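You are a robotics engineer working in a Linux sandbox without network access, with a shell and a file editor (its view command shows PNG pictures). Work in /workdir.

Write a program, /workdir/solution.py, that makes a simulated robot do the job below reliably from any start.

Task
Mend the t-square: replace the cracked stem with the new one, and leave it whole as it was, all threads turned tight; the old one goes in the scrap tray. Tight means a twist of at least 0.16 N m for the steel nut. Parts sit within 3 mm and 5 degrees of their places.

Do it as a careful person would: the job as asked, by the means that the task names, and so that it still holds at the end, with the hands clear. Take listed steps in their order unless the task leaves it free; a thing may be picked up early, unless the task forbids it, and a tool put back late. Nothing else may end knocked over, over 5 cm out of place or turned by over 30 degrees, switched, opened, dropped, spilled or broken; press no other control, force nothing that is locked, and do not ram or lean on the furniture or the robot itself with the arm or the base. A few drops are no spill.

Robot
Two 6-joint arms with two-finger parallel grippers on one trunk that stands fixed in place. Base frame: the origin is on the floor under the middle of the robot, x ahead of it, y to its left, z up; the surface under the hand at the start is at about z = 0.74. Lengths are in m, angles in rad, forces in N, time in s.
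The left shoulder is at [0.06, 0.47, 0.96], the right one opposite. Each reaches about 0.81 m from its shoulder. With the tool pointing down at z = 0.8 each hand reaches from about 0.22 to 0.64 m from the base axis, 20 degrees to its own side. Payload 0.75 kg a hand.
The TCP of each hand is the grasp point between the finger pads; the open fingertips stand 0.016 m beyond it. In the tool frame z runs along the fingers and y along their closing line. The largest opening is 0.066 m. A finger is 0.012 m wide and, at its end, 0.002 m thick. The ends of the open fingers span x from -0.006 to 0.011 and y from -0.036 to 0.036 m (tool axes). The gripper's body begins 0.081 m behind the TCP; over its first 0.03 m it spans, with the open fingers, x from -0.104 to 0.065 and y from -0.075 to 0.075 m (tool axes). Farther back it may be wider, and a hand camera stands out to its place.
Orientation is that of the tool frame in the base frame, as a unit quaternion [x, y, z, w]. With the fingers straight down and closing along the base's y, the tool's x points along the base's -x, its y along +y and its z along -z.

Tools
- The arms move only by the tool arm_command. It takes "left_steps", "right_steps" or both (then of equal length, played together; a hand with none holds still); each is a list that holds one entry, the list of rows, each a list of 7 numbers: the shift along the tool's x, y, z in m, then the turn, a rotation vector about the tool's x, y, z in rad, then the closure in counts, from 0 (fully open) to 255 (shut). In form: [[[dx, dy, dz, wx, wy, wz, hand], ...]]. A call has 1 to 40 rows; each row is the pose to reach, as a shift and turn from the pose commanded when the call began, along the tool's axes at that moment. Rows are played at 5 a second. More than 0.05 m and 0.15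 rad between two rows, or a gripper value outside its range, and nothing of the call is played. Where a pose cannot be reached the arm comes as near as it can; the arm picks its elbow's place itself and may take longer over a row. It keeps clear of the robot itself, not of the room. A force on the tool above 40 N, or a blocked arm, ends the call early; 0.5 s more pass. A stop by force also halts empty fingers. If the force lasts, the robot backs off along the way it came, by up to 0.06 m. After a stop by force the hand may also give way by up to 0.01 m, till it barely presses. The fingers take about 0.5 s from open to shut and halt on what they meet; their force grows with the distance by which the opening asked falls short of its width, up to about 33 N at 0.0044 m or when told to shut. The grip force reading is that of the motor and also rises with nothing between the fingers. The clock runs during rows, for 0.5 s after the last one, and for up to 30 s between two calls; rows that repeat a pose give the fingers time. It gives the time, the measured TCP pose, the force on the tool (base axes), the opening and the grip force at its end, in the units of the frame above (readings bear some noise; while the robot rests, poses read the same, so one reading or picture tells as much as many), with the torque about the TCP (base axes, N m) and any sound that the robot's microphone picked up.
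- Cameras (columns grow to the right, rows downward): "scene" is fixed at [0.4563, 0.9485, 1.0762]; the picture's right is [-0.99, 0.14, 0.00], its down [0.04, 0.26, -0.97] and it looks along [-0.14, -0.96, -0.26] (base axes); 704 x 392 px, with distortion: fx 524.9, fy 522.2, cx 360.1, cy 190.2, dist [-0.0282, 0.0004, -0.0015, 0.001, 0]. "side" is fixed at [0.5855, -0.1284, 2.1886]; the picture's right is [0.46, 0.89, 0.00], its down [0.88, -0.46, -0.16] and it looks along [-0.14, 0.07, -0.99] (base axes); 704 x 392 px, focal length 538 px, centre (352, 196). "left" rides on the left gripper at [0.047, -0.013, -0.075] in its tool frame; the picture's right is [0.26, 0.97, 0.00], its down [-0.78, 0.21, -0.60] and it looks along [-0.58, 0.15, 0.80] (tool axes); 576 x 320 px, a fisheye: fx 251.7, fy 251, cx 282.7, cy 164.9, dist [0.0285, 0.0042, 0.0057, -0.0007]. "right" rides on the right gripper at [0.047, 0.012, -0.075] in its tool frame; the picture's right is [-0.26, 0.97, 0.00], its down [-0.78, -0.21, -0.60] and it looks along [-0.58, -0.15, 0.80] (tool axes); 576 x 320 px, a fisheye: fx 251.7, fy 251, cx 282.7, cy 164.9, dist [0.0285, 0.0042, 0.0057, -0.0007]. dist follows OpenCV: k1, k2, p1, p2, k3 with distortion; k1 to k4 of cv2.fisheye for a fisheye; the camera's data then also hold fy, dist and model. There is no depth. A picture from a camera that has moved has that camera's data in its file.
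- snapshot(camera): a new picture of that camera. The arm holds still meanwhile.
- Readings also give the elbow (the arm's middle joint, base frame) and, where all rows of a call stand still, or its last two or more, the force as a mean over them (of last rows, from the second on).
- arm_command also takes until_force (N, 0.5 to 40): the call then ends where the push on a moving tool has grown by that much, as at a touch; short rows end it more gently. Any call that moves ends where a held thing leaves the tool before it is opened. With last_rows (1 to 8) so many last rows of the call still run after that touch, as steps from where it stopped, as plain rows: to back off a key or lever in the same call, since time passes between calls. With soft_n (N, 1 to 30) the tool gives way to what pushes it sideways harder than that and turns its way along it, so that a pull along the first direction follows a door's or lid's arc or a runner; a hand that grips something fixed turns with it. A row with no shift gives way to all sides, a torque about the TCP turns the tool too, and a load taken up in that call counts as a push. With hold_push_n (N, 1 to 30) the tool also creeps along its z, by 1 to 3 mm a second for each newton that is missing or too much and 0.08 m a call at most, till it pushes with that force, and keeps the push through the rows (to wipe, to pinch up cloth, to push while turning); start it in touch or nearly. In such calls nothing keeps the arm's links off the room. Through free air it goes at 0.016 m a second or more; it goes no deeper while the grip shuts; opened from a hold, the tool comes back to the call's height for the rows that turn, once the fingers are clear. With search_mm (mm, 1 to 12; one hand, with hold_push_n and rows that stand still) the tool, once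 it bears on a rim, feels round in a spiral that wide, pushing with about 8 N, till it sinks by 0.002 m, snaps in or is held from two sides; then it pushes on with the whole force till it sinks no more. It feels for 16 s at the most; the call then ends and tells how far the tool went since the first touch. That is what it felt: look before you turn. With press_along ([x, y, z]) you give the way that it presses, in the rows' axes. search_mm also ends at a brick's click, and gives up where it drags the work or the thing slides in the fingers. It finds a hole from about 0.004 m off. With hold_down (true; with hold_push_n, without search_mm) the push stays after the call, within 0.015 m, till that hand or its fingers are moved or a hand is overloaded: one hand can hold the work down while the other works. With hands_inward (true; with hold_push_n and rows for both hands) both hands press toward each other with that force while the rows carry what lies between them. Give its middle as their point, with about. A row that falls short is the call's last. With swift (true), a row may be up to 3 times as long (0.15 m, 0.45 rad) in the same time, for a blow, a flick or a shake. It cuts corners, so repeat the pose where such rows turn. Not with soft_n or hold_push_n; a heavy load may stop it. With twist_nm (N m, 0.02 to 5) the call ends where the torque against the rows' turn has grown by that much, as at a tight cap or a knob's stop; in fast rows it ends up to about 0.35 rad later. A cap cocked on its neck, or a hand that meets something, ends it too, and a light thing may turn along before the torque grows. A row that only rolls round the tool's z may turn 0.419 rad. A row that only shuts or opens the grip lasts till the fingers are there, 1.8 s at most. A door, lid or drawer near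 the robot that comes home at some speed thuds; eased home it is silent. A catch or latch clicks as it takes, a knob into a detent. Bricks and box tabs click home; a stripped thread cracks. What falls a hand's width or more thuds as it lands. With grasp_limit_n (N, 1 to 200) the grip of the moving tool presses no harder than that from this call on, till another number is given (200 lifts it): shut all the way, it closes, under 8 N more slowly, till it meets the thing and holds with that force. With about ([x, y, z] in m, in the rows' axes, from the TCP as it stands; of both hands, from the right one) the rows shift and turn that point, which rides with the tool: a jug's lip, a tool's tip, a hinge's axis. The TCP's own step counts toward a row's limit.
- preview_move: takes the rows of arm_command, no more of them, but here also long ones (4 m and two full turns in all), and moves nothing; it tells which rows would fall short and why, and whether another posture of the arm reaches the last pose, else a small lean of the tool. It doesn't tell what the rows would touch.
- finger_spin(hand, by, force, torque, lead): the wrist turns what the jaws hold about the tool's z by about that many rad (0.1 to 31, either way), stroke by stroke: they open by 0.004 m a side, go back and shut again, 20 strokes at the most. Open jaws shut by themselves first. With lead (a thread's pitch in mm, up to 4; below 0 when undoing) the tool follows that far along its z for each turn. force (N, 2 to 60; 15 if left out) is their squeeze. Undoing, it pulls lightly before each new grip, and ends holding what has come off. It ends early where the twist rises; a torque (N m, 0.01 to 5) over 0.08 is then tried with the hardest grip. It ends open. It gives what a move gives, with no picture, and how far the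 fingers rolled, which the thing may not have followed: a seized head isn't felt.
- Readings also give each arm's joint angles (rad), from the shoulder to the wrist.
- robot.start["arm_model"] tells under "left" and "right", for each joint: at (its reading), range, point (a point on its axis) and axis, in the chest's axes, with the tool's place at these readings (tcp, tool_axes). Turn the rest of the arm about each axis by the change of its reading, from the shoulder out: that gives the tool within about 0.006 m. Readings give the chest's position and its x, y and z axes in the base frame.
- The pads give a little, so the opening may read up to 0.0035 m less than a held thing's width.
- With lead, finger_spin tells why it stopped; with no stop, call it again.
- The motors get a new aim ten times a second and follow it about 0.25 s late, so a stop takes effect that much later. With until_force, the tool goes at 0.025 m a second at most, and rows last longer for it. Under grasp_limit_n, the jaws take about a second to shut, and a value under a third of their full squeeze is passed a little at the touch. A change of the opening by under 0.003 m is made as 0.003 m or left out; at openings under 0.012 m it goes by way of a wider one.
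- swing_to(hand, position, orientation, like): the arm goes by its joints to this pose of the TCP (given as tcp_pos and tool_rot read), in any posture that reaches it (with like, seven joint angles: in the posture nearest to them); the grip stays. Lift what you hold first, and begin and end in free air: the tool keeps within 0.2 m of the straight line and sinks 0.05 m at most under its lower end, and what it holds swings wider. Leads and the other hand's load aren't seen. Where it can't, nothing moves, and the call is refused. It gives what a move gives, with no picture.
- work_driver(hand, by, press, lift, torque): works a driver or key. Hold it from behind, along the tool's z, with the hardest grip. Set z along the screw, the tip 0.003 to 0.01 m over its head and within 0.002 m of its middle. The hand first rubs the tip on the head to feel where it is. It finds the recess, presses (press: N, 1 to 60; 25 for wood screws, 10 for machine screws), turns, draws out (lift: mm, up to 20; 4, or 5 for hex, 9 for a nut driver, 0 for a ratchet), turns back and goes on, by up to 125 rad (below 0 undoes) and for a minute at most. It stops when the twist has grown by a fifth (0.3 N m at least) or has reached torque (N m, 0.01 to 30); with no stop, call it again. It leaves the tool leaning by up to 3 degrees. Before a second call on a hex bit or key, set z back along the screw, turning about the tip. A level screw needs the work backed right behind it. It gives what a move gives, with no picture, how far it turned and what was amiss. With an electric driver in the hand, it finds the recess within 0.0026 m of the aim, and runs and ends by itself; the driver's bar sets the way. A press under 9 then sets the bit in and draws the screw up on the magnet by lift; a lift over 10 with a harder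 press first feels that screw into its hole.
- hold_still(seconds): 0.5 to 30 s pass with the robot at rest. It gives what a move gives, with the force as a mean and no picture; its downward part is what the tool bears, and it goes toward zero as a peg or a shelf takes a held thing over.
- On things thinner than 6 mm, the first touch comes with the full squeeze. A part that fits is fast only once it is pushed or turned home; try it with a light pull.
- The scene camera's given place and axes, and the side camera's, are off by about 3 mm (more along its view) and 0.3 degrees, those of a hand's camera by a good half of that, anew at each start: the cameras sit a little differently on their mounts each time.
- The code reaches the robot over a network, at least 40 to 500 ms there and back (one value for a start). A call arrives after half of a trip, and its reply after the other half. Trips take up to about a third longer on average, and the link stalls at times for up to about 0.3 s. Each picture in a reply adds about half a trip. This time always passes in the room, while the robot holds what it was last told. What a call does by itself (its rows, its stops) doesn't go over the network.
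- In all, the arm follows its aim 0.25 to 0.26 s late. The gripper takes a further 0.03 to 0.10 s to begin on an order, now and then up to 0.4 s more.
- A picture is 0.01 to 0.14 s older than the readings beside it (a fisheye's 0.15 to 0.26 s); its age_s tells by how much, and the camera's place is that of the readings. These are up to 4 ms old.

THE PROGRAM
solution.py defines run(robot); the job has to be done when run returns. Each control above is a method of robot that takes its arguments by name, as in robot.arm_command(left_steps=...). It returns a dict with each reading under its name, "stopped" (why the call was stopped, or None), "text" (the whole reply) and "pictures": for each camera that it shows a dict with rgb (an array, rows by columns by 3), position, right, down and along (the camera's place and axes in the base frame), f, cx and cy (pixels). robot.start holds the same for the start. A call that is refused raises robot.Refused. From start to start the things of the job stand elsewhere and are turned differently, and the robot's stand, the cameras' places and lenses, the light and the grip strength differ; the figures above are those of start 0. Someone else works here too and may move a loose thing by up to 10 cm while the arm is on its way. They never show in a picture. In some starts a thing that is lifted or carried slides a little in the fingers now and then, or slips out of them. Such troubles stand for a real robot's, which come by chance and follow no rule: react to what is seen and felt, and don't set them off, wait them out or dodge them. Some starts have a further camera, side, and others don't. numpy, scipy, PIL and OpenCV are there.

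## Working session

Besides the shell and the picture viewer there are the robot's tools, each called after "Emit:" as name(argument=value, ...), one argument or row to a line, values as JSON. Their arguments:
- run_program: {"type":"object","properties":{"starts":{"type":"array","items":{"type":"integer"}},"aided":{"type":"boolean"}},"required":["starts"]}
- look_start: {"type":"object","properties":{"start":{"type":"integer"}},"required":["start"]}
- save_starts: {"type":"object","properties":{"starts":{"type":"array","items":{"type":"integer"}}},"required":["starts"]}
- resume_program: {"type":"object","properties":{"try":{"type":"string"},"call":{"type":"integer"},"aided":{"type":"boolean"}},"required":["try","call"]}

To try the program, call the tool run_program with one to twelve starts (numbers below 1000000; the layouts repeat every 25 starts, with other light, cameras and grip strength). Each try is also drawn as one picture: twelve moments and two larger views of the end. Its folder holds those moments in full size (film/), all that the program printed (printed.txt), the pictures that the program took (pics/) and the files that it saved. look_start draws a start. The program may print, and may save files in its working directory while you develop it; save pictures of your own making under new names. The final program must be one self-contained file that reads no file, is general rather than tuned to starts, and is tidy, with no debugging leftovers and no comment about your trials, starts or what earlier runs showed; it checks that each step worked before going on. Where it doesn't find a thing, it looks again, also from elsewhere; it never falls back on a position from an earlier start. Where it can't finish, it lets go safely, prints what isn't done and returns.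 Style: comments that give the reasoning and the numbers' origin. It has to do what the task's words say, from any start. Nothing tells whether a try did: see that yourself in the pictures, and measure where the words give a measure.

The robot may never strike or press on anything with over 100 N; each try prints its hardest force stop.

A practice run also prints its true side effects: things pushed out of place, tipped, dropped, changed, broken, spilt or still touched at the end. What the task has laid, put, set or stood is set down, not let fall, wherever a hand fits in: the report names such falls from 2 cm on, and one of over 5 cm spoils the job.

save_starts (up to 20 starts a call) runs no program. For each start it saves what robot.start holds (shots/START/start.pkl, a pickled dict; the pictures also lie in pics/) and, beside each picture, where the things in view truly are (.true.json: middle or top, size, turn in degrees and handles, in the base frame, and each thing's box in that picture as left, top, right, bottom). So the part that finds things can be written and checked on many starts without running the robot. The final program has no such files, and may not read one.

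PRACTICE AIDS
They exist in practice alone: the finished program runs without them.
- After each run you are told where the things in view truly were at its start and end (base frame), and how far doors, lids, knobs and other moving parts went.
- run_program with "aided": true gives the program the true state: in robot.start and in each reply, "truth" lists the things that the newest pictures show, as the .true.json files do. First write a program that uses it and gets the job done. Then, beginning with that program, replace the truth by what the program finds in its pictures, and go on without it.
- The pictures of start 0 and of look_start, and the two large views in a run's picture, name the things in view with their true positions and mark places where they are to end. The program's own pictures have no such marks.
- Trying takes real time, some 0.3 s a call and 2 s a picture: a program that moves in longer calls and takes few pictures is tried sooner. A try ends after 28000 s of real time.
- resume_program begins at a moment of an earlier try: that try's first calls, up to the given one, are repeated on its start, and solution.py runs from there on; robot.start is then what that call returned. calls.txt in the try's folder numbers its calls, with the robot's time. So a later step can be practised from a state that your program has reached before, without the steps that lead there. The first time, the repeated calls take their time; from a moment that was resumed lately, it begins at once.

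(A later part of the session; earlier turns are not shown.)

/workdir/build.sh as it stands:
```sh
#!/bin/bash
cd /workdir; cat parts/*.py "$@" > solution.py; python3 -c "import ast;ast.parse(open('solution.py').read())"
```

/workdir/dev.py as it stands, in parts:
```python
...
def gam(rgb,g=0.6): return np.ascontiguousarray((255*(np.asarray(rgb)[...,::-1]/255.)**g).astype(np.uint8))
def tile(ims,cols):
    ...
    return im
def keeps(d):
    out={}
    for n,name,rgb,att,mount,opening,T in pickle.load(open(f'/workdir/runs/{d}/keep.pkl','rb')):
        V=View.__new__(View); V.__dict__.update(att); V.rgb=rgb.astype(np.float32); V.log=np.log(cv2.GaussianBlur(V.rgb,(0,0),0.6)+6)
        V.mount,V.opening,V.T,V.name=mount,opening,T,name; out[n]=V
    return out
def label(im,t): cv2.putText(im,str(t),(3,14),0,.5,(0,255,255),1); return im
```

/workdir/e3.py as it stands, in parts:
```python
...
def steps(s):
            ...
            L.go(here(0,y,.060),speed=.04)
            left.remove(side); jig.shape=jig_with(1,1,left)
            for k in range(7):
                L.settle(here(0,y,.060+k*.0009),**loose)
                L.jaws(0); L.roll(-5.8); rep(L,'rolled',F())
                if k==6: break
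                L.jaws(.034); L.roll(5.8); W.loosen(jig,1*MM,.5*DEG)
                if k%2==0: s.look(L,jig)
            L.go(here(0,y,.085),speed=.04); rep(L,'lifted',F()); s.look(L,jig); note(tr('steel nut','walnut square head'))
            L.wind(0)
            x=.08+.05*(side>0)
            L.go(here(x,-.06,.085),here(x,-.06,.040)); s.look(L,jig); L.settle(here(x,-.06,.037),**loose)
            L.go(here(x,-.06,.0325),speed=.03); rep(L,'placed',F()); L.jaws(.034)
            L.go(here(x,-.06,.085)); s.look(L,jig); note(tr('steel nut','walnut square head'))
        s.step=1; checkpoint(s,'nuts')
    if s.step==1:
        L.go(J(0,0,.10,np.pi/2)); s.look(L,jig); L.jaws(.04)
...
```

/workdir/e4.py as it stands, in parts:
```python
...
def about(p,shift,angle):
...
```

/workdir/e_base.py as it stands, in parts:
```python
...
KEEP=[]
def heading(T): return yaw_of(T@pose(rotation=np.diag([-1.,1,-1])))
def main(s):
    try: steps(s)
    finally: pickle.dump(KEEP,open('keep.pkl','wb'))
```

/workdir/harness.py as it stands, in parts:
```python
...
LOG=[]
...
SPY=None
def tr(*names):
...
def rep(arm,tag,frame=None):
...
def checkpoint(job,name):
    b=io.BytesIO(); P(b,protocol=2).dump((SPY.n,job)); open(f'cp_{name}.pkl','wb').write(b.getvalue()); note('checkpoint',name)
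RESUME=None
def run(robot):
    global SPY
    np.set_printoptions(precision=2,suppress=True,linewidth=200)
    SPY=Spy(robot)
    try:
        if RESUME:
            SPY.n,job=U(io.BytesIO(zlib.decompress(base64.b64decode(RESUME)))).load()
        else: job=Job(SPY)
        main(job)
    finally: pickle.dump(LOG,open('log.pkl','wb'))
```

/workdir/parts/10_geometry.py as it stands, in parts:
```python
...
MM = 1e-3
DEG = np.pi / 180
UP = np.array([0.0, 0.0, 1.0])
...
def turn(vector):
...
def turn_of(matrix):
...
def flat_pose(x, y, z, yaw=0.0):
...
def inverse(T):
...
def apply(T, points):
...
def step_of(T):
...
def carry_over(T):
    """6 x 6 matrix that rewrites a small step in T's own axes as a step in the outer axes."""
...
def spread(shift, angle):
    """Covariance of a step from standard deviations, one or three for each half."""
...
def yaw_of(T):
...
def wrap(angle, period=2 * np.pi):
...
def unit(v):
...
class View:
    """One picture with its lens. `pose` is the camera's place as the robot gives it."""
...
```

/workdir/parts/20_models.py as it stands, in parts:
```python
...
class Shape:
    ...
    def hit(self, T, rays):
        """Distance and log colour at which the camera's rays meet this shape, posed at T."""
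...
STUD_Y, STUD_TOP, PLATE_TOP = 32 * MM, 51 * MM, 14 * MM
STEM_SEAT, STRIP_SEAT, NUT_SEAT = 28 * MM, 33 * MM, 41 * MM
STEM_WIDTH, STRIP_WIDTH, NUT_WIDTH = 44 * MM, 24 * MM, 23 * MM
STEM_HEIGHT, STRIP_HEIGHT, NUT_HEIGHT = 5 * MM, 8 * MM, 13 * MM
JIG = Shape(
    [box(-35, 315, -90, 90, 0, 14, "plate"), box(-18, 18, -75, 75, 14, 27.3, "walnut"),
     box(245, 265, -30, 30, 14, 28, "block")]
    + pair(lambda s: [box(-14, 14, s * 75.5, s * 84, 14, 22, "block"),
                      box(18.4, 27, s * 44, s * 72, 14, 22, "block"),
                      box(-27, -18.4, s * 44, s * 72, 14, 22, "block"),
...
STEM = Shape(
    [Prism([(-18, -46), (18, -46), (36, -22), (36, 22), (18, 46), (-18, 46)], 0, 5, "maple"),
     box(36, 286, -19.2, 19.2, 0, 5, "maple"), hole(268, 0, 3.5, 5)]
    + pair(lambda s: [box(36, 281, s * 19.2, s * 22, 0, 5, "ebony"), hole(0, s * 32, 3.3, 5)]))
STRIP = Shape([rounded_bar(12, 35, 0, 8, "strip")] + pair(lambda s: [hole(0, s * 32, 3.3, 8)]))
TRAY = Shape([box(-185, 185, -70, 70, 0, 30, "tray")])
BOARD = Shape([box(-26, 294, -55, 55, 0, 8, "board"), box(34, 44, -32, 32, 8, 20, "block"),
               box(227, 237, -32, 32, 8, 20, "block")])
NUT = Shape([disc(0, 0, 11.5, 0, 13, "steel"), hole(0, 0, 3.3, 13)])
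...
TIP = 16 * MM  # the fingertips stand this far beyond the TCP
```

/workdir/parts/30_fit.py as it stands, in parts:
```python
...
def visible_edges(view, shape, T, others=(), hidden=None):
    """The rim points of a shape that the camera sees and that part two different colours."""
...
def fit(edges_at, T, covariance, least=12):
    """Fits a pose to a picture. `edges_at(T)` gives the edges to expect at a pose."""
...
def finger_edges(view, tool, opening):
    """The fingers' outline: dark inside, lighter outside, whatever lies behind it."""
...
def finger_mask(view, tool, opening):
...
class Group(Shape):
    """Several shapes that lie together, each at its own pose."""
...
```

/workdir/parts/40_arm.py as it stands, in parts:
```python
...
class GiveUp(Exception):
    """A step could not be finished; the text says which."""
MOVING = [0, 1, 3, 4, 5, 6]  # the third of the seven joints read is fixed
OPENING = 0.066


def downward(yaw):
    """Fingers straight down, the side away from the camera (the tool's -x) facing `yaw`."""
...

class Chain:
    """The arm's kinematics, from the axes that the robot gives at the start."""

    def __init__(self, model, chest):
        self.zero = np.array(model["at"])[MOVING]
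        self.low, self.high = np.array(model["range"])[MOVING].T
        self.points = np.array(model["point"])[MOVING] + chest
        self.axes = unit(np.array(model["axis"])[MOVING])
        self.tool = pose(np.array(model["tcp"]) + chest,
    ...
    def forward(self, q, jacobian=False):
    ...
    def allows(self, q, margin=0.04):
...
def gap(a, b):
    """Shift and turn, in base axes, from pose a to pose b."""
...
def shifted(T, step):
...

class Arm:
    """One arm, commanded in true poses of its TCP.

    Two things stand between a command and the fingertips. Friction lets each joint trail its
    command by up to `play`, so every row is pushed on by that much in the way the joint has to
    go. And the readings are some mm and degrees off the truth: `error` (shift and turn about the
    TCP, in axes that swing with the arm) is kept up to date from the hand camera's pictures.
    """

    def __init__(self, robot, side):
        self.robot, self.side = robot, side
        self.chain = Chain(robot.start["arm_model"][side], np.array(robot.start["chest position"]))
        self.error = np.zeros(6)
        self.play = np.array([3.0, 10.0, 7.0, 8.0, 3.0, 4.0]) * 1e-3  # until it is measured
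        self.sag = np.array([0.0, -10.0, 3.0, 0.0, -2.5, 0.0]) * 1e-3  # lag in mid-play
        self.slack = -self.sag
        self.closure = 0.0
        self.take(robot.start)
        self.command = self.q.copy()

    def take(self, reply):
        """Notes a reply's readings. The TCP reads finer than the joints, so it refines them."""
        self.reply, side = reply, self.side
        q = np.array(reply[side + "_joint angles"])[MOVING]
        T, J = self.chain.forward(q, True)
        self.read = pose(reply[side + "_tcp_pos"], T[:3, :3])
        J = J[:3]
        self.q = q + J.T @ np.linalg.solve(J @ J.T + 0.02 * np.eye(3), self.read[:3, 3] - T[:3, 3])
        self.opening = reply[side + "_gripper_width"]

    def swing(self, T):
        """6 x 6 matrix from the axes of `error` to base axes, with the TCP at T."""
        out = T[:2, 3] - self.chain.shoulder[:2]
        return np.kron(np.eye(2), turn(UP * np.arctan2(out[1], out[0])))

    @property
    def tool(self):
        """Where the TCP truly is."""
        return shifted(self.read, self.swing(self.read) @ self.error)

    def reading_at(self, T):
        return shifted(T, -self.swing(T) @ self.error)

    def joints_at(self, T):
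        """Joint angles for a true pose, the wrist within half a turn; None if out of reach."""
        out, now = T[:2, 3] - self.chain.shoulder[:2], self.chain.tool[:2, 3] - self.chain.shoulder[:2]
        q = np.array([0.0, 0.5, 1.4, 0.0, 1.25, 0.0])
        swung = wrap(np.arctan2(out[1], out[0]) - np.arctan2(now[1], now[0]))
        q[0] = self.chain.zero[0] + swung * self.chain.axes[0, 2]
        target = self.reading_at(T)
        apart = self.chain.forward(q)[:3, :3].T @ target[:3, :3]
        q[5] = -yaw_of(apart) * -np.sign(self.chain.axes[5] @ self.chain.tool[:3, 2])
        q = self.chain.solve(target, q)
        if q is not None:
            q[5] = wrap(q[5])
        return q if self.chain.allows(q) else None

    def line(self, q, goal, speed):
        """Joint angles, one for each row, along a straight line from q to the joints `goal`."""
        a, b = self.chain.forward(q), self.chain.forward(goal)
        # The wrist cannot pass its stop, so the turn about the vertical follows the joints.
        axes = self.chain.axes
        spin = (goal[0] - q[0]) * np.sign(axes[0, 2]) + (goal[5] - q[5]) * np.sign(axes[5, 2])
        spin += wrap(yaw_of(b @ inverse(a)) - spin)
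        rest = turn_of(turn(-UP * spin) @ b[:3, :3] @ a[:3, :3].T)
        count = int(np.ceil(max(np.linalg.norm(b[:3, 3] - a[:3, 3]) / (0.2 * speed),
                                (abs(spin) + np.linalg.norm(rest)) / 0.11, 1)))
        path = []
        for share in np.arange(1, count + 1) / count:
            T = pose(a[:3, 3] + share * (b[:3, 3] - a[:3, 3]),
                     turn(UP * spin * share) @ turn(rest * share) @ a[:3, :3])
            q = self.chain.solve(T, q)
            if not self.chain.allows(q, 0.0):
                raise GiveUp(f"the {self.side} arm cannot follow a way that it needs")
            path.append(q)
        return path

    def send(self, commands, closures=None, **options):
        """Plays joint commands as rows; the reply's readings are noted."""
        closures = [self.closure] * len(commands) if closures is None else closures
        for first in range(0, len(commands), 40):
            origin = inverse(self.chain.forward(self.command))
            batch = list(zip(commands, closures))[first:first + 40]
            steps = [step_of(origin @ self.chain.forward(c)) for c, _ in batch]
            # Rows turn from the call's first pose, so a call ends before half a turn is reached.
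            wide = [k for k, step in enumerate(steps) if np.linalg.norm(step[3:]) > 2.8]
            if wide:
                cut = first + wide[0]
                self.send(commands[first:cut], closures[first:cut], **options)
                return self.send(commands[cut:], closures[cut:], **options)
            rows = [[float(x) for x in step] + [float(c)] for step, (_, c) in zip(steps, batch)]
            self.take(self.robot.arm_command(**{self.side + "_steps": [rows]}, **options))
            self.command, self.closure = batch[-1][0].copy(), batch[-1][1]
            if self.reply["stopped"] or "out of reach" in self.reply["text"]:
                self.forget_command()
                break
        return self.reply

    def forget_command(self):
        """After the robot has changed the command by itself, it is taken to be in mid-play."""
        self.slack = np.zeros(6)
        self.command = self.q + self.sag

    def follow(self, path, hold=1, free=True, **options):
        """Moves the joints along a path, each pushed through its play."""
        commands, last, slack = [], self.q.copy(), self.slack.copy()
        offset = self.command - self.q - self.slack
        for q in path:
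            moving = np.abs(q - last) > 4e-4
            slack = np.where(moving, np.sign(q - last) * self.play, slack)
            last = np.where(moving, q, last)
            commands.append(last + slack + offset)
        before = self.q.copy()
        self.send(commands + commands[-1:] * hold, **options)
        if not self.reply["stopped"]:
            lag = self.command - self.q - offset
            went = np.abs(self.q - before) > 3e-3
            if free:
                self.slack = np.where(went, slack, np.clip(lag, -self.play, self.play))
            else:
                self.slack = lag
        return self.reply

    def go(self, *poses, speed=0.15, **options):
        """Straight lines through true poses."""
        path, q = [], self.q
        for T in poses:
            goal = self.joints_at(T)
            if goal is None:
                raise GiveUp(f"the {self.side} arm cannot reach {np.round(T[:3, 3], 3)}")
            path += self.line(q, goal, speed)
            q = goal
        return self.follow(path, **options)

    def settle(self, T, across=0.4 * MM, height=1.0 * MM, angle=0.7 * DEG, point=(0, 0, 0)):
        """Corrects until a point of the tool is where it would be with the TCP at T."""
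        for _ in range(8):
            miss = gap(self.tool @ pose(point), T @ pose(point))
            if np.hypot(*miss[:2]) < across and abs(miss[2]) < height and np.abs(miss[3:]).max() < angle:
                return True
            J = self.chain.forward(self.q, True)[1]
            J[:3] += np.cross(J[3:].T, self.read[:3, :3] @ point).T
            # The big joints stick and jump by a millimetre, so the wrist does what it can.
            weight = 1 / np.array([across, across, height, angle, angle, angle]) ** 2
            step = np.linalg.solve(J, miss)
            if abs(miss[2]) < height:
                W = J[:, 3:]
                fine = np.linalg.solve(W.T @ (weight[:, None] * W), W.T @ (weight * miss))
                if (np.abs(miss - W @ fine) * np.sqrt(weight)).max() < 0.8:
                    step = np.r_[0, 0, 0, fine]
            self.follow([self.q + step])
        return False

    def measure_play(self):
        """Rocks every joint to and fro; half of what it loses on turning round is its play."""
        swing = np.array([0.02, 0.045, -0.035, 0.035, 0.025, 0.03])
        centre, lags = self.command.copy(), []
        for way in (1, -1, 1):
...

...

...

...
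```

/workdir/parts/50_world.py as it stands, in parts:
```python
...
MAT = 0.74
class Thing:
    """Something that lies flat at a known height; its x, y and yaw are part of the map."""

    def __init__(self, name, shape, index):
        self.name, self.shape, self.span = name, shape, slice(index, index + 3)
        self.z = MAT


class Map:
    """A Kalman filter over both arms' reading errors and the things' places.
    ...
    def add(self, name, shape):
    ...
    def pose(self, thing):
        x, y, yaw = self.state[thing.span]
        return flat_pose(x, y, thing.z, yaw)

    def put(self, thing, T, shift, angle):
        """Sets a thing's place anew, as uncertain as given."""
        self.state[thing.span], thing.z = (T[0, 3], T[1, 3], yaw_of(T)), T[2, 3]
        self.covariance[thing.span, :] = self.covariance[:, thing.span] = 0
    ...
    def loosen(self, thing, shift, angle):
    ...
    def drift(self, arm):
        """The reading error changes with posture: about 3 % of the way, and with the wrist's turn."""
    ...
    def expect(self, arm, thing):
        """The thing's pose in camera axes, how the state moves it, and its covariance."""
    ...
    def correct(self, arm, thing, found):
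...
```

```bash
cd /workdir && cp parts/40_arm.py v/40_arm_old.py && python3 - <<'EOF'
s=open('/workdir/parts/40_arm.py').read()
head=s[:s.index('class Arm:')]
head=head.replace('OPENING = 0.066\n','BIG, WRIST = slice(0, 3), slice(3, 6)\nOPENING = 0.066\n')
head=head.replace('''class Chain:''','''def heading(T):
    return np.arctan2(-T[1, 0], -T[0, 0])


def raised(T, height):
    return pose(UP * height) @ T


class Chain:''')
body='''class Arm:
    """One arm, commanded in true poses of its TCP.

    Three things stand between a command and the fingertips. Friction lets the big joints trail
    their command by up to `play`, so every row is pushed on by that much in the way the joint
    has to go. The light wrist joints scatter by about 3 mrad around a steady lag, so only their
    mean lag (`sag`) is made up for. And the readings are some mm and degrees off the truth:
    `error` (shift and turn about the TCP, in axes that swing with the arm) is kept up to date
    from the hand camera's pictures.
    """

    SCATTER = 3e-3

    def __init__(self, robot, side):
        self.robot, self.side = robot, side
        self.chain = Chain(robot.start["arm_model"][side], np.array(robot.start["chest position"]))
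        self.error = np.zeros(6)
        self.play = np.array([3.0, 10.0, 7.0, 0, 0, 0]) * 1e-3  # until it is measured
        self.sag, self.slack, self.doubt = np.zeros(6), np.zeros(6), 1.0
        self.closure = 0.0
        self.take(robot.start)
        self.command = self.q.copy()
        self.mount = self.mount_covariance = None  # the tool's pose in its camera's axes

    def take(self, reply):
        """Notes a reply's readings. The TCP reads finer than the joints, so it refines them."""
        self.reply, side = reply, self.side
        q = np.array(reply[side + "_joint angles"])[MOVING]
        T, J = self.chain.forward(q, True)
        self.read = pose(reply[side + "_tcp_pos"], T[:3, :3])
        J = J[:3]
        self.q = q + J.T @ np.linalg.solve(J @ J.T + 0.02 * np.eye(3), self.read[:3, 3] - T[:3, 3])
        self.opening = reply[side + "_gripper_width"]

    def swing(self, T):
        """6 x 6 matrix from the axes of `error` to base axes, with the TCP at T."""
        return np.kron(np.eye(2), turn(UP * self.bearing(T)))

    def bearing(self, T):
        out = T[:2, 3] - self.chain.shoulder[:2]
        return np.arctan2(out[1], out[0])

    def true_pose(self, reading):
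        return shifted(reading, self.swing(reading) @ self.error)

    @property
    def tool(self):
        """Where the TCP truly is."""
        return self.true_pose(self.read)

    @property
    def aim(self):
        """The joints' angles without the wrist's scatter."""
        return np.r_[self.q[BIG], (self.command - self.sag)[WRIST]]

    def joints_at(self, T):
        """Joint angles for a true pose, the wrist within half a turn; None if out of reach."""
        chain, target = self.chain, shifted(T, -self.swing(T) @ self.error)
        q = np.array([0.0, 0.5, 1.4, 0.0, 1.25, 0.0])  # a middling posture, hand down
        q[0] = chain.zero[0] + wrap(self.bearing(T) - self.bearing(chain.tool)) * chain.axes[0, 2]
        q[5] = yaw_of(inverse(chain.forward(q)) @ target) * chain.roll_sense
        q = chain.solve(target, q)
        if q is not None:
            q[5] = wrap(q[5])
        return q if chain.allows(q) else None

    def reaches(self, T, spare=0.0):
        """Whether the TCP gets to T, and by `spare` farther out."""
        return self.joints_at(shifted(T, self.swing(T)[:3, 0] * spare)) is not None

    def line(self, q, goal, speed):
        """Joint angles, one for each row, along a straight line from q to the joints `goal`."""
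        a, b = self.chain.forward(q), self.chain.forward(goal)
        # The wrist cannot pass its stop, so the turn about the vertical follows the joints.
        axes = self.chain.axes
        spin = (goal[0] - q[0]) * np.sign(axes[0, 2]) + (goal[5] - q[5]) * np.sign(axes[5, 2])
        spin += wrap(yaw_of(b @ inverse(a)) - spin)
        rest = turn_of(turn(-UP * spin) @ b[:3, :3] @ a[:3, :3].T)
        count = int(np.ceil(max(np.linalg.norm(b[:3, 3] - a[:3, 3]) / (0.2 * speed),
                                (abs(spin) + np.linalg.norm(rest)) / 0.11, 1)))
        path = []
        for share in np.arange(1, count + 1) / count:
            T = pose(a[:3, 3] + share * (b[:3, 3] - a[:3, 3]),
                     turn(UP * spin * share) @ turn(rest * share) @ a[:3, :3])
            q = self.chain.solve(T, q)
            if not self.chain.allows(q, 0.0):
                raise GiveUp(f"the {self.side} arm cannot follow a way that it needs")
            path.append(q)
        return path

    def play_rows(self, rows, **options):
        self.take(self.robot.arm_command(**{self.side + "_steps": [rows]}, **options))
        self.closure = rows[-1][6]
        if self.reply["stopped"] or "out of reach" in self.reply["text"]:
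            # The robot has changed the command by itself; the lag has to be learnt anew.
            self.command, self.slack, self.doubt = self.q + self.sag, np.zeros(6), 1.0
            return False
        return True

    def send(self, commands, **options):
        """Plays joint commands as rows. False if the robot ended them early."""
        while commands:
            origin = inverse(self.chain.forward(self.command))
            steps = [step_of(origin @ self.chain.forward(c)) for c in commands[:40]]
            # Rows turn from the call's first pose, so a call ends before half a turn is reached.
            count = min([k for k, step in enumerate(steps) if np.linalg.norm(step[3:]) > 2.8] + [len(steps)])
            if not self.play_rows([[*map(float, step), self.closure] for step in steps[:count]], **options):
                return False
            self.command, commands = commands[count - 1].copy(), commands[count:]
        return True

    def follow(self, path, free=True, **options):
        """Moves the joints along a path, each pushed through its play; `free` if nothing is touched."""
        commands, last, slack = [], self.aim, self.slack.copy()
        before, offset = last.copy(), self.command - last - slack
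        for q in path:
            moving = np.abs(q - last) > 4e-4
            slack = np.where(moving, np.sign(q - last) * self.play, slack)
            last = np.where(moving, q, last)
            commands.append(last + slack + offset)
        if not self.send(commands + commands[-1:], **options):
            return False
        lag = self.command - self.q - offset
        self.slack[BIG] = lag[BIG]
        if free:
            # A joint that has moved trails by its whole play, which shows anew where its sag is.
            went = np.abs(self.q - before) > 3e-3
            self.slack[BIG] = np.where(went, slack, np.clip(lag, -self.play, self.play))[BIG]
            self.doubt += 1e-3**2 + (4e-3 * np.abs(last - before).max()) ** 2
            gain = self.doubt / (self.doubt + self.SCATTER**2)
            self.sag[WRIST] += gain * lag[WRIST]
            self.doubt *= 1 - gain
        return True

    def go(self, *poses, speed=0.15, **options):
        """Straight lines through true poses."""
        path, q = [], self.aim
        for T in poses:
            goal = self.joints_at(T)
            if goal is None:
                raise GiveUp(f"the {self.side} arm cannot reach {np.round(T[:3, 3], 3)}")
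            path += self.line(q, goal, speed)
            q = goal
        return self.follow(path, **options)

    def miss(self, T, point):
        """How far the aim is from putting a point of the tool where T has it, and the Jacobian."""
        reading, J = self.chain.forward(self.aim, True)
        reading[:3, 3] += self.read[:3, 3] - self.chain.forward(self.q)[:3, 3]
        J[:3] += np.cross(J[3:].T, reading[:3, :3] @ point).T
        return gap(self.true_pose(reading) @ pose(point), T @ pose(point)), J

    def settle(self, T, height=1.5 * MM, lean=0.8 * DEG, point=(0, 0, 0)):
        """Brings a point of the tool where T has it: to within `height`, and exactly across."""
        for tries in range(8, -1, -1):
            miss, J = self.miss(T, point)
            # The big joints stick and jump by millimetres, so the wrist does what it can.
            fine = np.r_[0, 0, 0, np.linalg.solve(J[[0, 1, 5], WRIST], miss[[0, 1, 5]])]
            rest = miss - J @ fine
            near = abs(rest[2]) < height and np.linalg.norm(rest[3:5]) < lean
            if near and (np.abs(fine).max() < 2e-3 or tries < 3) or not tries:
                return near
            self.follow([self.aim + (fine if near else np.linalg.solve(J, miss))])

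    def feel_down(self, T, point, depth, stir=0.0):
        """Lowers a point of the tool through where T has it, and `depth` farther.

        Only the shoulder lowers, so the point runs on a known arc however that joint sticks,
        and the wrist is set for the arc to pass through the place. With `stir`, the wrist then
        circles that wide around it.
        """
        miss, J = self.miss(T, point)
        joints, axes = [1, 3, 4, 5], [0, 1, 2, 5]
        solve = np.zeros((6, 4))
        solve[joints] = np.linalg.inv(J[np.ix_(axes, joints)])
        start, contact = self.aim, self.aim + solve @ miss[axes]
        last = max(contact[1] - depth / J[2, 1], start[1] + 1e-3)
        path = []
        for k, shoulder in enumerate(np.linspace(start[1], last, 24 if stir else 8)):
            radius, phase = stir * min(1, (k + 1) / 14), k * np.pi / 3.5
            path.append(contact + solve @ [radius * np.cos(phase), radius * np.sin(phase), 0,
                                           radius / 0.1 * np.sin(0.4 * phase)])
            path[-1][1] = shoulder
        path.append(np.r_[contact[0], last, contact[2:]])
        return self.follow(path, free=False)

    def measure_play(self):
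        """Rocks the big joints to and fro; half of what each loses on turning round is its play."""
        swing = np.array([0.02, 0.045, -0.035, 0, 0, 0])
        centre, lags = self.command.copy(), []
        for way in (1, -1, 1):
            for share in (0.75, 1.0):
                self.send([centre + way * share * swing] * 2)
            lags.append(self.command - self.q)
        self.sag, self.doubt = (lags[0] + lags[2] + 2 * lags[1]) / 4, self.SCATTER**2 / 3
        # Too much would overshoot back and forth; too little only takes one more correction.
        self.play[BIG] = np.clip(0.85 * np.abs(lags[0] + lags[2] - 2 * lags[1]) / 4, 1e-3, 0.02)[BIG]
        self.slack = np.sign(swing) * self.play

    def roll(self, angle, rate=0.4, **options):
        """Turns the last joint alone: by `angle` about the tool's z, `rate` rad a row."""
        count = max(1, int(np.ceil(abs(angle) / rate)))
        rows = [[0, 0, 0, 0, 0, float(angle * k / count), self.closure] for k in range(1, count + 1)]
        if not self.play_rows(rows, **options):
            return False
        self.command[5] += angle * self.chain.roll_sense
        self.doubt += (4e-3 * abs(wrap(angle))) ** 2
        return True

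    def wind(self, to):
        """Rolls the tool to an angle, counted about its z from the middle of the wrist's range."""
        if abs(to - self.rolled) > 0.05:
            self.roll(to - self.rolled)

    @property
    def rolled(self):
        return self.q[5] * self.chain.roll_sense

    def jaws(self, opening):
        """Opens or shuts the fingers to a width, the arm standing still."""
        self.play_rows([[0, 0, 0, 0, 0, 0, float(np.clip(255 * (1 - opening / OPENING), 0, 255))]] * 2)
'''
open('/workdir/parts/40_arm.py','w').write(head+body)
EOF
cat > parts/60_eyes.py <<'EOF'


# ---------------------------------------------------------------- the parts, and looking at them

class Part:
    """A part of the t-square. `place` is its pose on its holder: a Thing, an Arm or the mat (None)."""

    def __init__(self, name, shape, width, holder, place):
        self.name, self.shape, self.width = name, shape, width
        self.holder, self.place, self.home = holder, place, place
        self.sure = True  # its place is so well known that it helps to find its holder


def leeway(shift, angle, about=(0, 0, 0)):
    """Covariance of a pose in its own axes, from mm and degrees about one of its points."""
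    A = carry_over(pose(about))
    return A @ spread(np.array(shift) * MM, np.array(angle) * DEG) @ A.T


class Bench:
    """What is known of the work, and the hand cameras that keep it up to date."""

    FOUND = 0.45  # share of a thing's edges that must show; wrong places stay under about 0.3

    def __init__(self, robot):
        self.robot = robot
        self.left, self.right = Arm(robot, "left"), Arm(robot, "right")
        self.map = Map([self.left, self.right])
        self.jig = self.map.add("setting jig", JIG)
        self.tray = self.map.add("scrap tray", TRAY)
        self.board = self.map.add("spare stem board", BOARD)
        self.things = [self.jig, self.tray, self.board]
        self.old = Part("cracked stem", STEM, STEM_WIDTH, self.jig, pose(UP * STEM_SEAT))
        self.new = Part("new stem", STEM, STEM_WIDTH, self.board, pose(UP * BOARD_SEAT))
        self.new.home = self.old.home
        self.strip = Part("clamp strip", STRIP, STRIP_WIDTH, self.jig, pose(UP * STRIP_SEAT))
        self.nuts = [Part(name, NUT, NUT_WIDTH, self.jig, pose((0, y, NUT_SEAT)))
                     for name, y in (("first nut", -STUD_Y), ("second nut", STUD_Y))]
        self.parts = [self.old, self.new, self.strip] + self.nuts

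    def where(self, item):
        if item is None:
            return pose()
        if isinstance(item, Arm):
            return item.tool
        if isinstance(item, Part):
            return self.where(item.holder) @ item.place
        return self.map.pose(item)

    def hand_to(self, part, holder):
        """The part stays where it is, but moves with another holder from now on."""
        part.place = inverse(self.where(holder)) @ self.where(part)
        part.holder, part.sure = holder, False

    def snap(self, arm):
        view = View(self.robot.snapshot(camera=arm.side)["pictures"][arm.side])
        self.map.drift(arm)
        if arm.mount is None:
            # The camera sits some mm off its given place; the fingers' outline shows how.
            arm.mount = inverse(view.pose) @ arm.read
            found = fit(lambda T: finger_edges(view, T, arm.opening), arm.mount, spread(2 * MM, 0.12 * DEG))
            note("mount", found.support, inverse(found.T)[:3, 3] * 1e3)  # DEV
            if found.support > 0.5:
                arm.mount = found.T
        view.arm, view.hidden = arm, finger_mask(view, arm.mount, arm.opening)
        return view

    def match(self, view, shape, T, covariance, without):
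        """Fits a shape (pose and covariance in camera axes) among all else that lies about."""
        camera = view.arm.mount @ inverse(view.arm.tool)
        others = [(item.shape, camera @ self.where(item))
                  for item in self.things + self.parts if item not in without and item.known]
        return fit(lambda T: visible_edges(view, shape, T, others, view.hidden), T, covariance)

    def look(self, view, thing):
        """Corrects the map by what a picture shows of a thing and the parts on it."""
        riders = [part for part in self.parts if part.holder is thing and part.sure]
        shape = Group([(thing.shape, pose())] + [(part.shape, part.place) for part in riders])
        T, _, covariance = self.map.expect(view.arm, thing)
        found = self.match(view, shape, T, covariance, [thing] + riders)
        b = inverse(self.where(thing)) @ view.arm.tool  # DEV
        if found.support > self.FOUND:
            self.map.correct(view.arm, thing, found)
        a = inverse(self.where(thing)) @ view.arm.tool  # DEV
        note("look", thing.name, "%.2f %d" % (found.support, found.count), gap(b, a)[:3] * 1e3, gap(b, a)[3:] / DEG, "err", view.arm.error[:3] * 1e3, view.arm.error[3:] / DEG); keep(view, thing.name, found)  # DEV
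        return found.support > self.FOUND

    def see(self, view, part, covariance):
        """Corrects a part's place by a picture; `covariance` is its leeway in its own axes."""
        T = view.arm.mount @ inverse(view.arm.tool) @ self.where(part)
        A = carry_over(T)
        found = self.match(view, part.shape, T, A @ covariance @ A.T, [part])
        d = step_of(inverse(T) @ found.T); note("see", part.name, "%.2f %d" % (found.support, found.count), d[:3] * 1e3, d[3:] / DEG); keep(view, part.name, found)  # DEV
        if found.support > self.FOUND:
            part.place = part.place @ inverse(T) @ found.T
        return found.support > self.FOUND
EOF
python3 - <<'EOF'
s=open('/workdir/parts/20_models.py').read()
s=s.replace("STEM_SEAT, STRIP_SEAT, NUT_SEAT = 28 * MM, 33 * MM, 41 * MM","STEM_SEAT, STRIP_SEAT, NUT_SEAT, BOARD_SEAT = 28 * MM, 33 * MM, 41 * MM, 20 * MM")
open('/workdir/parts/20_models.py','w').write(s)
s=open('/workdir/parts/50_world.py').read()
s=s.replace("        self.z = MAT\n","        self.known = False\n").replace("flat_pose(x, y, thing.z, yaw)","flat_pose(x, y, MAT, yaw)")
s=s.replace("self.state[thing.span], thing.z = (T[0, 3], T[1, 3], yaw_of(T)), T[2, 3]","self.state[thing.span], thing.known = (T[0, 3], T[1, 3], yaw_of(T)), True")
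s=s.replace("Something that lies flat at a known height","Something that stands on the mat")
open('/workdir/parts/50_world.py','w').write(s)
s=open('/workdir/parts/60_eyes.py').read()
s=s.replace('''find its holder

''','''find its holder

    @property
    def known(self):
        return not isinstance(self.holder, Thing) or self.holder.known

''',1)
open('/workdir/parts/60_eyes.py','w').write(s)
s=open('/workdir/harness.py').read()
s=s.replace("RESUME=None","""KEEP=[]
def keep(V,name,f):
    KEEP.append((SPY.n,name,V.rgb.astype(np.uint8) if not KEEP or KEEP[-1][0]!=SPY.n else KEEP[-1][2],{k:v for k,v in V.__dict__.items() if k not in('rgb','log','arm','hidden')},V.arm.mount,V.arm.opening,f.T,(f.edges.pixels,f.found) if f.count else None))
RESUME=None""").replace("finally: pickle.dump(LOG,open('log.pkl','wb'))","finally: pickle.dump([(n,a,k,{x:y for x,y in r.items() if x!='pictures'}) for n,a,k,r in LOG],open('log.pkl','wb')); pickle.dump(KEEP,open('keep.pkl','wb'))")
open('/workdir/harness.py','w').write(s)
s=open('/workdir/dev.py').read()
s=s[:s.index('def keeps')]+'''def keeps(d):
    out={}
    for n,name,rgb,att,mount,opening,T,*e in pickle.load(open(glob.glob(f'/workdir/runs/{d}*/keep.pkl')[0],'rb')):
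        if n not in out:
            V=View.__new__(View); V.__dict__.update(att); V.rgb=rgb.astype(np.float32); V.log=np.log(cv2.GaussianBlur(V.rgb,(0,0),0.6)+6); V.fits=[]; out[n]=V
        V=out[n]; V.mount,V.opening,V.T,V.name=mount,opening,T,name; V.fits.append((name,T,e[0] if e else None))
    return out
def label(im,t): cv2.putText(im,str(t),(3,14),0,.5,(0,255,255),1); return im
def shown(V,s=1.0,g=.7):
    im=cv2.resize(gam(V.rgb,g),None,fx=s,fy=s,interpolation=cv2.INTER_CUBIC)
    for k,(name,T,e) in enumerate(V.fits):
        if e is not None:
            for p,ok in zip(*e): cv2.circle(im,tuple(((p+.5)*s*16-8).astype(int)),12,[(0,255,0),(255,255,0),(255,128,0)][k%3] if ok else (0,0,255),-1,cv2.LINE_AA,4)
    return im
def note(*a): pass
def keep(*a): pass
'''
open('/workdir/dev.py','w').write(s)
EOF
cat > show.py <<'EOF'
from dev import *
K=keeps(sys.argv[1]); s=float(sys.argv[2]); ns=[int(x) for x in sys.argv[3:]]
ns=[min(K,key=lambda k:abs(k-n)) for n in ns]
cv2.imwrite('v/a.png',tile([label(shown(K[n],s),n) for n in ns],3 if s<=1 else 2))
EOF
```

```text
(no output)
```

```bash
cd /workdir && cat > parts/70_job.py <<'EOF'


# ---------------------------------------------------------------- the job

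def stem_grip(along, lean, facing):
    """The tool across the stem's shank, `along` mm from its holes, leaning toward the tail."""
    # Where the finger crosses the stem's middle, 4.5 mm of it are still below: 2 past the underside.
    return (pose((along * MM, 0, STEM_HEIGHT / 2), turn((0, lean, 0)) @ downward(facing))
            @ pose((-3 * MM, 0, 5.5 * MM - TIP)))


class Job(Bench):
    CLEAR = 0.09  # with the TCP this high over the mat, the fingertips pass over everything
    STROKE = 5.8  # the last joint's range is 6.1 rad
    TURNS = 6  # a nut rises 6 mm on its 1 mm thread before it is free

    # ---- getting about

    def travel(self, arm, T):
        """To a pose by way of the clear height."""
        now, level = arm.tool, max(MAT + self.CLEAR, T[2, 3])
        if np.linalg.norm(now[:2, 3] - T[:2, 3]) < 0.008 and abs(wrap(heading(now) - heading(T))) < 0.2:
            return arm.go(T, speed=0.06)
        ways = [raised(now, level - now[2, 3])] if now[2, 3] < level - 0.005 else []
        return arm.go(*ways, raised(T, level - T[2, 3]), T)

    def check(self, arm, thing):
        """Takes a picture and makes sure of a thing's place by it."""
        view = self.snap(arm)
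        if not self.look(view, thing):
            raise GiveUp(f"the {thing.name} is not where it was")
        return view

    # ---- taking and setting down

    def take(self, arm, part, grip):
        """Shuts the fingers on a part; `grip()` gives the tool's pose for that."""
        for _ in range(3):
            self.travel(arm, raised(grip(), 0.035))
            arm.jaws(part.width + 0.015)
            part.sure = False
            view = self.check(arm, part.holder) if part.holder else self.snap(arm)
            if not self.see(view, part, leeway((3, 3, 0.5), (0.3, 0.3, 2))):
                raise GiveUp(f"the {part.name} is not where it was")
            arm.go(grip(), speed=0.04)
            arm.settle(grip())
            rep(arm, "at " + part.name, self.where(part))  # DEV
            arm.jaws(0)
            if self.holds(arm, part):
                self.hand_to(part, arm)
                return
            arm.jaws(part.width + 0.015)
        raise GiveUp(f"the fingers did not get hold of the {part.name}")

    @staticmethod
    def holds(arm, part):
        # The pads give, so the opening reads up to 3.5 mm less than the width.
        return -3.5 * MM < arm.opening - part.width < 1.5 * MM

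    def see_held(self, view, part, slip=1.0):
        """Where a held part is in the fingers: it can slide and swivel between the pads."""
        pads = inverse(part.place)
        A = carry_over(pads @ pose(UP * 0.012))
        free = spread(np.array([1.5, 0.5, 1.5]) * slip * MM, np.array([1, 3, 0.7]) * slip * DEG)
        if not self.see(view, part, A @ free @ A.T):
            raise GiveUp(f"the {part.name} is lost")

    def height_at(self, points):
        """How high over the mat things stand at these places."""
        eye = np.r_[points.mean(0), MAT + 100]
        rays = unit(np.c_[points, np.full(len(points), MAT)] - eye)
        depth = np.min([item.shape.hit(pose(-eye) @ self.where(item), rays)[0]
                        for item in self.things + self.parts if not isinstance(getattr(item, "holder", None), Arm)], 0)
        return np.where(np.isinf(depth), 0, 100 + depth * rays[:, 2])

    def free_place(self, arm, part):
        """The nearest pose at which the held part can lie flat with room for the fingers."""
        jig = self.where(self.jig)
        # Jig, tray and board all stand on the table, and so does whatever lies between them.
        corners = np.vstack([apply(self.where(thing), thing.shape.points) for thing in self.things])
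        table = cv2.convexHull(corners[:, :2].astype(np.float32))
        rim = part.shape.points[::4] * [1, 1, 0]
        around = np.array([(np.cos(a), np.sin(a), 0) for a in np.arange(8) * np.pi / 4])
        spots = [flat_pose(x, y, 0, yaw) for x in np.arange(-0.2, 0.25, 0.01) for y in np.arange(-0.25, 0.25, 0.0125)
                 for yaw in ((0, np.pi / 2, -np.pi / 2) if part is self.strip else (0,))]
        for spot in sorted(spots, key=lambda T: np.linalg.norm(T[:3, 3] - part.home[:3, 3]) + 0.002 * abs(yaw_of(T))):
            T = jig @ spot
            base = self.height_at(apply(T, (rim[:, None] + 0.006 * around).reshape(-1, 3))[:, :2])
            if np.ptp(base) > MM or base[0] > PLATE_TOP + MM:
                continue
            room = apply(T, np.vstack([(rim[:, None] + r * around).reshape(-1, 3) for r in (0.014, 0.024)]))[:, :2]
            if (self.height_at(room) > base[0] + MM).any():
                continue
            if base[0] < MM and min(cv2.pointPolygonTest(table, tuple(map(float, p)), True) for p in room) < 0:
                continue
            T = raised(T, base[0])
            if part is not self.strip:
                T = self.level(part, T[:3, 3])
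            if arm.reaches(T @ inverse(part.place), 0.012):
                return T
        raise GiveUp(f"there is no free place for the {part.name}")

    def level(self, part, position):
        """A level pose at a position, turned as the part is now."""
        return flat_pose(*position, yaw_of(self.where(part)))

    def set_aside(self, arm, part):
        T = self.free_place(arm, part)
        holder = self.jig if T[2, 3] > MAT + MM else None
        spot = inverse(self.where(holder)) @ T
        at = lambda gap: raised(self.where(holder) @ spot, gap) @ inverse(part.place)
        arm.go(at(self.where(part)[2, 3] - T[2, 3]), at(0.012))
        view = self.check(arm, self.jig)
        self.see_held(view, part)
        arm.go(at(-1.0 * MM), speed=0.02)
        for _ in range(3):
            if self.where(part)[2, 3] < T[2, 3] + 1.0 * MM:
                break
            arm.go(at(-1.5 * MM), speed=0.02, free=False)
        rep(arm, "set down", T)  # DEV
        arm.jaws(part.width + 0.012)
        self.hand_to(part, holder)
        part.place = flat_pose(*part.place[:2, 3], spot[2, 3], yaw_of(part.place))
        arm.go(raised(arm.tool, 0.035), speed=0.08)
        part.sure = self.see(self.check(arm, self.jig), part, leeway((2, 2, 0.1), (0.1, 0.1, 2)))

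    def draw_off(self, arm, part):
        """Lifts the held part straight up until it is clear of the studs."""
        rise = MAT + STUD_TOP + 9 * MM - self.where(part)[2, 3]
        arm.go(raised(arm.tool, rise), speed=0.03)
        self.see_held(self.check(arm, self.jig), part)

    def put_on(self, arm, part, seat):
        """Threads the held part's holes over the studs and lowers it to a height."""
        def at(height):
            T = self.where(self.jig) @ pose(np.r_[part.home[:2, 3], height])
            return (self.level(part, T[:3, 3]) if part in self.nuts else T) @ inverse(part.place)

        def sunk():
            self.see_held(self.check(arm, self.jig), part)
            S = inverse(self.where(self.jig) @ pose(np.r_[part.home[:2, 3], STUD_TOP])) @ self.where(part); note("   over studs", S[:3, 3] * 1e3, turn_of(S[:3, :3]) / DEG, arm.reply["left_force"])  # DEV
            return MAT + STUD_TOP - self.where(part)[2, 3]

        now = self.where(part)[2, 3] - MAT
        arm.go(*[raised(arm.tool, STUD_TOP + 0.012 - now)] * int(now < STUD_TOP + 0.009), at(STUD_TOP + 0.012))
        for _ in range(6):
            sunk()
            arm.go(at(STUD_TOP + 4.5 * MM), speed=0.03)
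            arm.settle(at(STUD_TOP + 4.5 * MM), height=2.2 * MM, point=part.place[:3, 3])
            sunk()
            arm.feel_down(at(STUD_TOP), part.place[:3, 3], 4 * MM)
            depth = sunk()
            if depth < 2 * MM:
                arm.feel_down(at(STUD_TOP - depth), part.place[:3, 3], 3.5 * MM, stir=1.6 * MM)
                depth = sunk()
            if depth > 2 * MM:
                break
            arm.go(raised(arm.tool, 0.01), speed=0.04)
        else:
            raise GiveUp(f"the {part.name} did not go over the studs")
        for _ in range(6):
            height = self.where(part)[2, 3] - MAT
            if height < seat + 1.0 * MM:
                break
            arm.go(at(max(seat - 1.0 * MM, height - 8 * MM)), speed=0.025, free=False)
            rep(arm, "lowering", self.where(self.jig))  # DEV
        sunk()
        arm.jaws(part.width + 0.012)
        part.holder, part.place, part.sure = self.jig, pose(np.r_[part.home[:2, 3], seat]), False

    # ---- the nuts

    def over_nut(self, arm, nut, facing=None):
        """The tool upright on a nut's axis, the fingertips 3.5 mm over its underside."""
        T = self.where(nut)
        return pose(T[:3, 3] + UP * (TIP + 3.5 * MM), downward(heading(arm.tool) if facing is None else facing))

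    def go_to_nut(self, arm, nut, start):
        grip = lambda: self.over_nut(arm, nut)
        self.travel(arm, raised(grip(), 0.025))
        arm.jaws(NUT_WIDTH + 0.012)
        arm.wind(start)
        self.check(arm, self.jig)
        arm.go(grip(), speed=0.04)

    def grip_nut(self, arm, nut):
        arm.settle(self.over_nut(arm, nut), height=2 * MM)
        arm.jaws(0)
        if not self.holds(arm, nut):
            raise GiveUp(f"the fingers did not get hold of the {nut.name}")

    def regrip_nut(self, arm, nut, start):
        arm.jaws(NUT_WIDTH + 0.012)
        arm.wind(start)
        self.map.loosen(self.jig, 0.7 * MM, 0.3 * DEG)
        self.check(arm, self.jig)
        self.grip_nut(arm, nut)

    def unscrew(self, nut):
        arm = self.left
        self.go_to_nut(arm, nut, self.STROKE / 2)
        nut.sure = False
        self.grip_nut(arm, nut)
        for stroke in range(7):
            if stroke:
                self.regrip_nut(arm, nut, self.STROKE / 2)
            arm.roll(-self.STROKE)
            nut.place = raised(nut.home, min(self.TURNS, (stroke + 1) * self.STROKE / (2 * np.pi)) * MM)
        self.hand_to(nut, arm)
        self.draw_off(arm, nut)
        arm.wind(0)
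        self.set_aside(arm, nut)

    def screw_on(self, nut):
        arm = self.left
        self.take(arm, nut, lambda: self.over_nut(arm, nut))
        self.put_on(arm, nut, NUT_SEAT + self.TURNS * MM)
        for stroke in range(9):
            self.regrip_nut(arm, nut, -self.STROKE / 2)
            ok = arm.roll(self.STROKE, rate=0.4 if stroke < 5 else 0.2, twist_nm=0.1)
            rep(arm, "stroke", self.where(self.jig)); note(tr("steel nut"))  # DEV
            nut.place = raised(nut.home, max(0, self.TURNS - (stroke + 1) * self.STROKE / (2 * np.pi)) * MM)
            if not ok:
                break
        if arm.rolled > 1.5:
            self.regrip_nut(arm, nut, -self.STROKE / 2)
        for k in range(14):
            arm.roll(0.06)
            rep(arm, "tighten"); note(tr("steel nut", "setting jig"))  # DEV
        arm.jaws(NUT_WIDTH + 0.012)
        arm.go(raised(arm.tool, 0.03))
        nut.place, nut.sure = nut.home, True

    # ---- strip and stems

    def strip_grip(self, arm):
        """Across the strip's middle, the fingertips 2.5 mm over its underside."""
        ways = [self.where(self.strip) @ pose(UP * (TIP + 2.5 * MM), downward(s * np.pi / 2)) for s in (1, -1)]
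        return min(ways, key=lambda T: abs(wrap(heading(T) - arm.bearing(T))))

    def remove_strip(self):
        self.take(self.left, self.strip, lambda: self.strip_grip(self.left))
        self.draw_off(self.left, self.strip)
        self.set_aside(self.left, self.strip)

    def fit_strip(self):
        arm, strip = self.left, self.strip
        self.take(arm, strip, lambda: self.strip_grip(arm))
        self.put_on(arm, strip, STRIP_SEAT)
        arm.go(raised(arm.tool, 0.035), speed=0.08)
        self.see(self.check(arm, self.jig), strip, leeway((0.5, 0.5, 3), (3, 1, 0.5)))
        strip.place, strip.sure = strip.home, True

    def head_grip(self):
        """The left hand's hold near a stem's holes, leaning as far as it must to reach the seat."""
        for lean in (8, 13, 18, 23):
            grip = stem_grip(49, -lean * DEG, 0)
            if self.left.reaches(self.where(self.jig) @ self.old.home @ grip, 0.012):
                break
        return grip

    def scrap_old_stem(self):
        arm, stem = self.left, self.old
        grip = self.head_grip()
        self.take(arm, stem, lambda: self.where(stem) @ grip)
        self.draw_off(arm, stem)
        way = 0 if np.cos(yaw_of(self.where(self.tray))) > 0 else np.pi
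        at = lambda height: (self.where(self.tray) @ flat_pose(0, 0, height, way) @ pose((-0.134, 0, 0))
                             @ inverse(stem.place))
        arm.go(at(0.062), at(0.042))
        self.see_held(self.check(arm, self.tray), stem)
        arm.go(at(0.016), speed=0.05)
        self.see_held(self.check(arm, self.tray), stem)
        arm.go(at(0.006), speed=0.02)
        rep(arm, "in tray"); note(tr("cracked stem"))  # DEV
        arm.jaws(STEM_WIDTH + 0.01)
        self.hand_to(stem, self.tray)
        stem.place = flat_pose(*stem.place[:2, 3], 4 * MM, yaw_of(stem.place))
        arm.go(raised(arm.tool, 0.07))
        self.see(self.check(arm, self.tray), stem, leeway((3, 3, 0.5), (0.3, 0.3, 2)))

    def fetch_new_stem(self):
        left, right, stem = self.left, self.right, self.new
        tail, head = stem_grip(252, 20 * DEG, np.pi), self.head_grip()
        meeting = flat_pose(0.42, 0.15, MAT + 0.07, -np.pi / 2)
        self.travel(left, pose((0, 0.08, 0.08)) @ meeting @ head)
        left.jaws(OPENING)
        self.take(right, stem, lambda: self.where(stem) @ tail)
        right.go(raised(right.tool, 0.05), speed=0.06)
        self.see_held(self.snap(right), stem)
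        right.go(self.level(stem, np.r_[self.where(stem)[:2, 3], meeting[2, 3]]) @ inverse(stem.place),
                 meeting @ inverse(stem.place))
        self.see_held(self.snap(right), stem)
        for height, shift, angle in ((0.05, 8, 3), (0.02, 2, 1), (0, 1, 1)):
            T = raised(self.where(stem) @ head, height)
            left.go(T, speed=0.08 if height else 0.04)
            if not height:
                left.settle(T)
            if not self.see(self.snap(left), stem, leeway(shift, angle, (0.08, 0, 0))):
                raise GiveUp("the left hand does not see the new stem")
        left.jaws(0)
        if not self.holds(left, stem):
            raise GiveUp("the left hand did not get hold of the new stem")
        self.hand_to(stem, left)
        right.jaws(OPENING)
        right.go(raised(right.tool, 0.04), pose((0.35, -0.3, MAT + 0.2), right.tool[:3, :3]))

    def fit_new_stem(self):
        arm, stem = self.left, self.new
        self.put_on(arm, stem, STEM_SEAT)
        arm.go(raised(arm.tool, 0.045), speed=0.08)
        self.see(self.check(arm, self.jig), stem, leeway((0.5, 0.5, 3), (2, 1, 0.5)))
        stem.place, stem.sure = stem.home, True
EOF
cat > aided.py <<'EOF'
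def survey(s):
    th={t['name']:t for t in SPY.start['truth'] if 'centre' in t}
    L,R,W=s.left,s.right,s.map
    c=th['clamp strip']; W.put(s.jig,flat_pose(*c['centre'][:2],MAT,c['yaw']*DEG),5*MM,1*DEG)
    c=th['scrap tray']; W.put(s.tray,flat_pose(*c['centre'][:2],MAT,c['yaw']*DEG),5*MM,1*DEG)
    c=th['new stem']; W.put(s.board,flat_pose(*c['centre'][:2],MAT,c['yaw']*DEG)@pose((-.134,0,0)),5*MM,1*DEG)
    R.go(s.where(s.board)@pose((.2,0,.2),downward(np.pi))); R.measure_play(); s.check(R,s.board)
    L.go(s.where(s.jig)@pose((.03,-.04,.2),downward(0.5))); L.measure_play(); v=s.check(L,s.jig); s.look(v,s.tray)
def main(s):
    steps=[('survey',lambda:survey(s)),('nut0',lambda:s.unscrew(s.nuts[0])),('nut1',lambda:s.unscrew(s.nuts[1])),('strip',s.remove_strip),('scrap',s.scrap_old_stem),
       ('fetch',s.fetch_new_stem),('stem',s.fit_new_stem),('strip2',s.fit_strip),('on0',lambda:s.screw_on(s.nuts[0])),('on1',lambda:s.screw_on(s.nuts[1]))]
    for k,(name,f) in enumerate(steps):
        if k<getattr(s,'step',0): continue
        f(); s.step=k+1; checkpoint(s,name)
EOF
./build.sh harness.py aided.py
```

```text
(no output)
```

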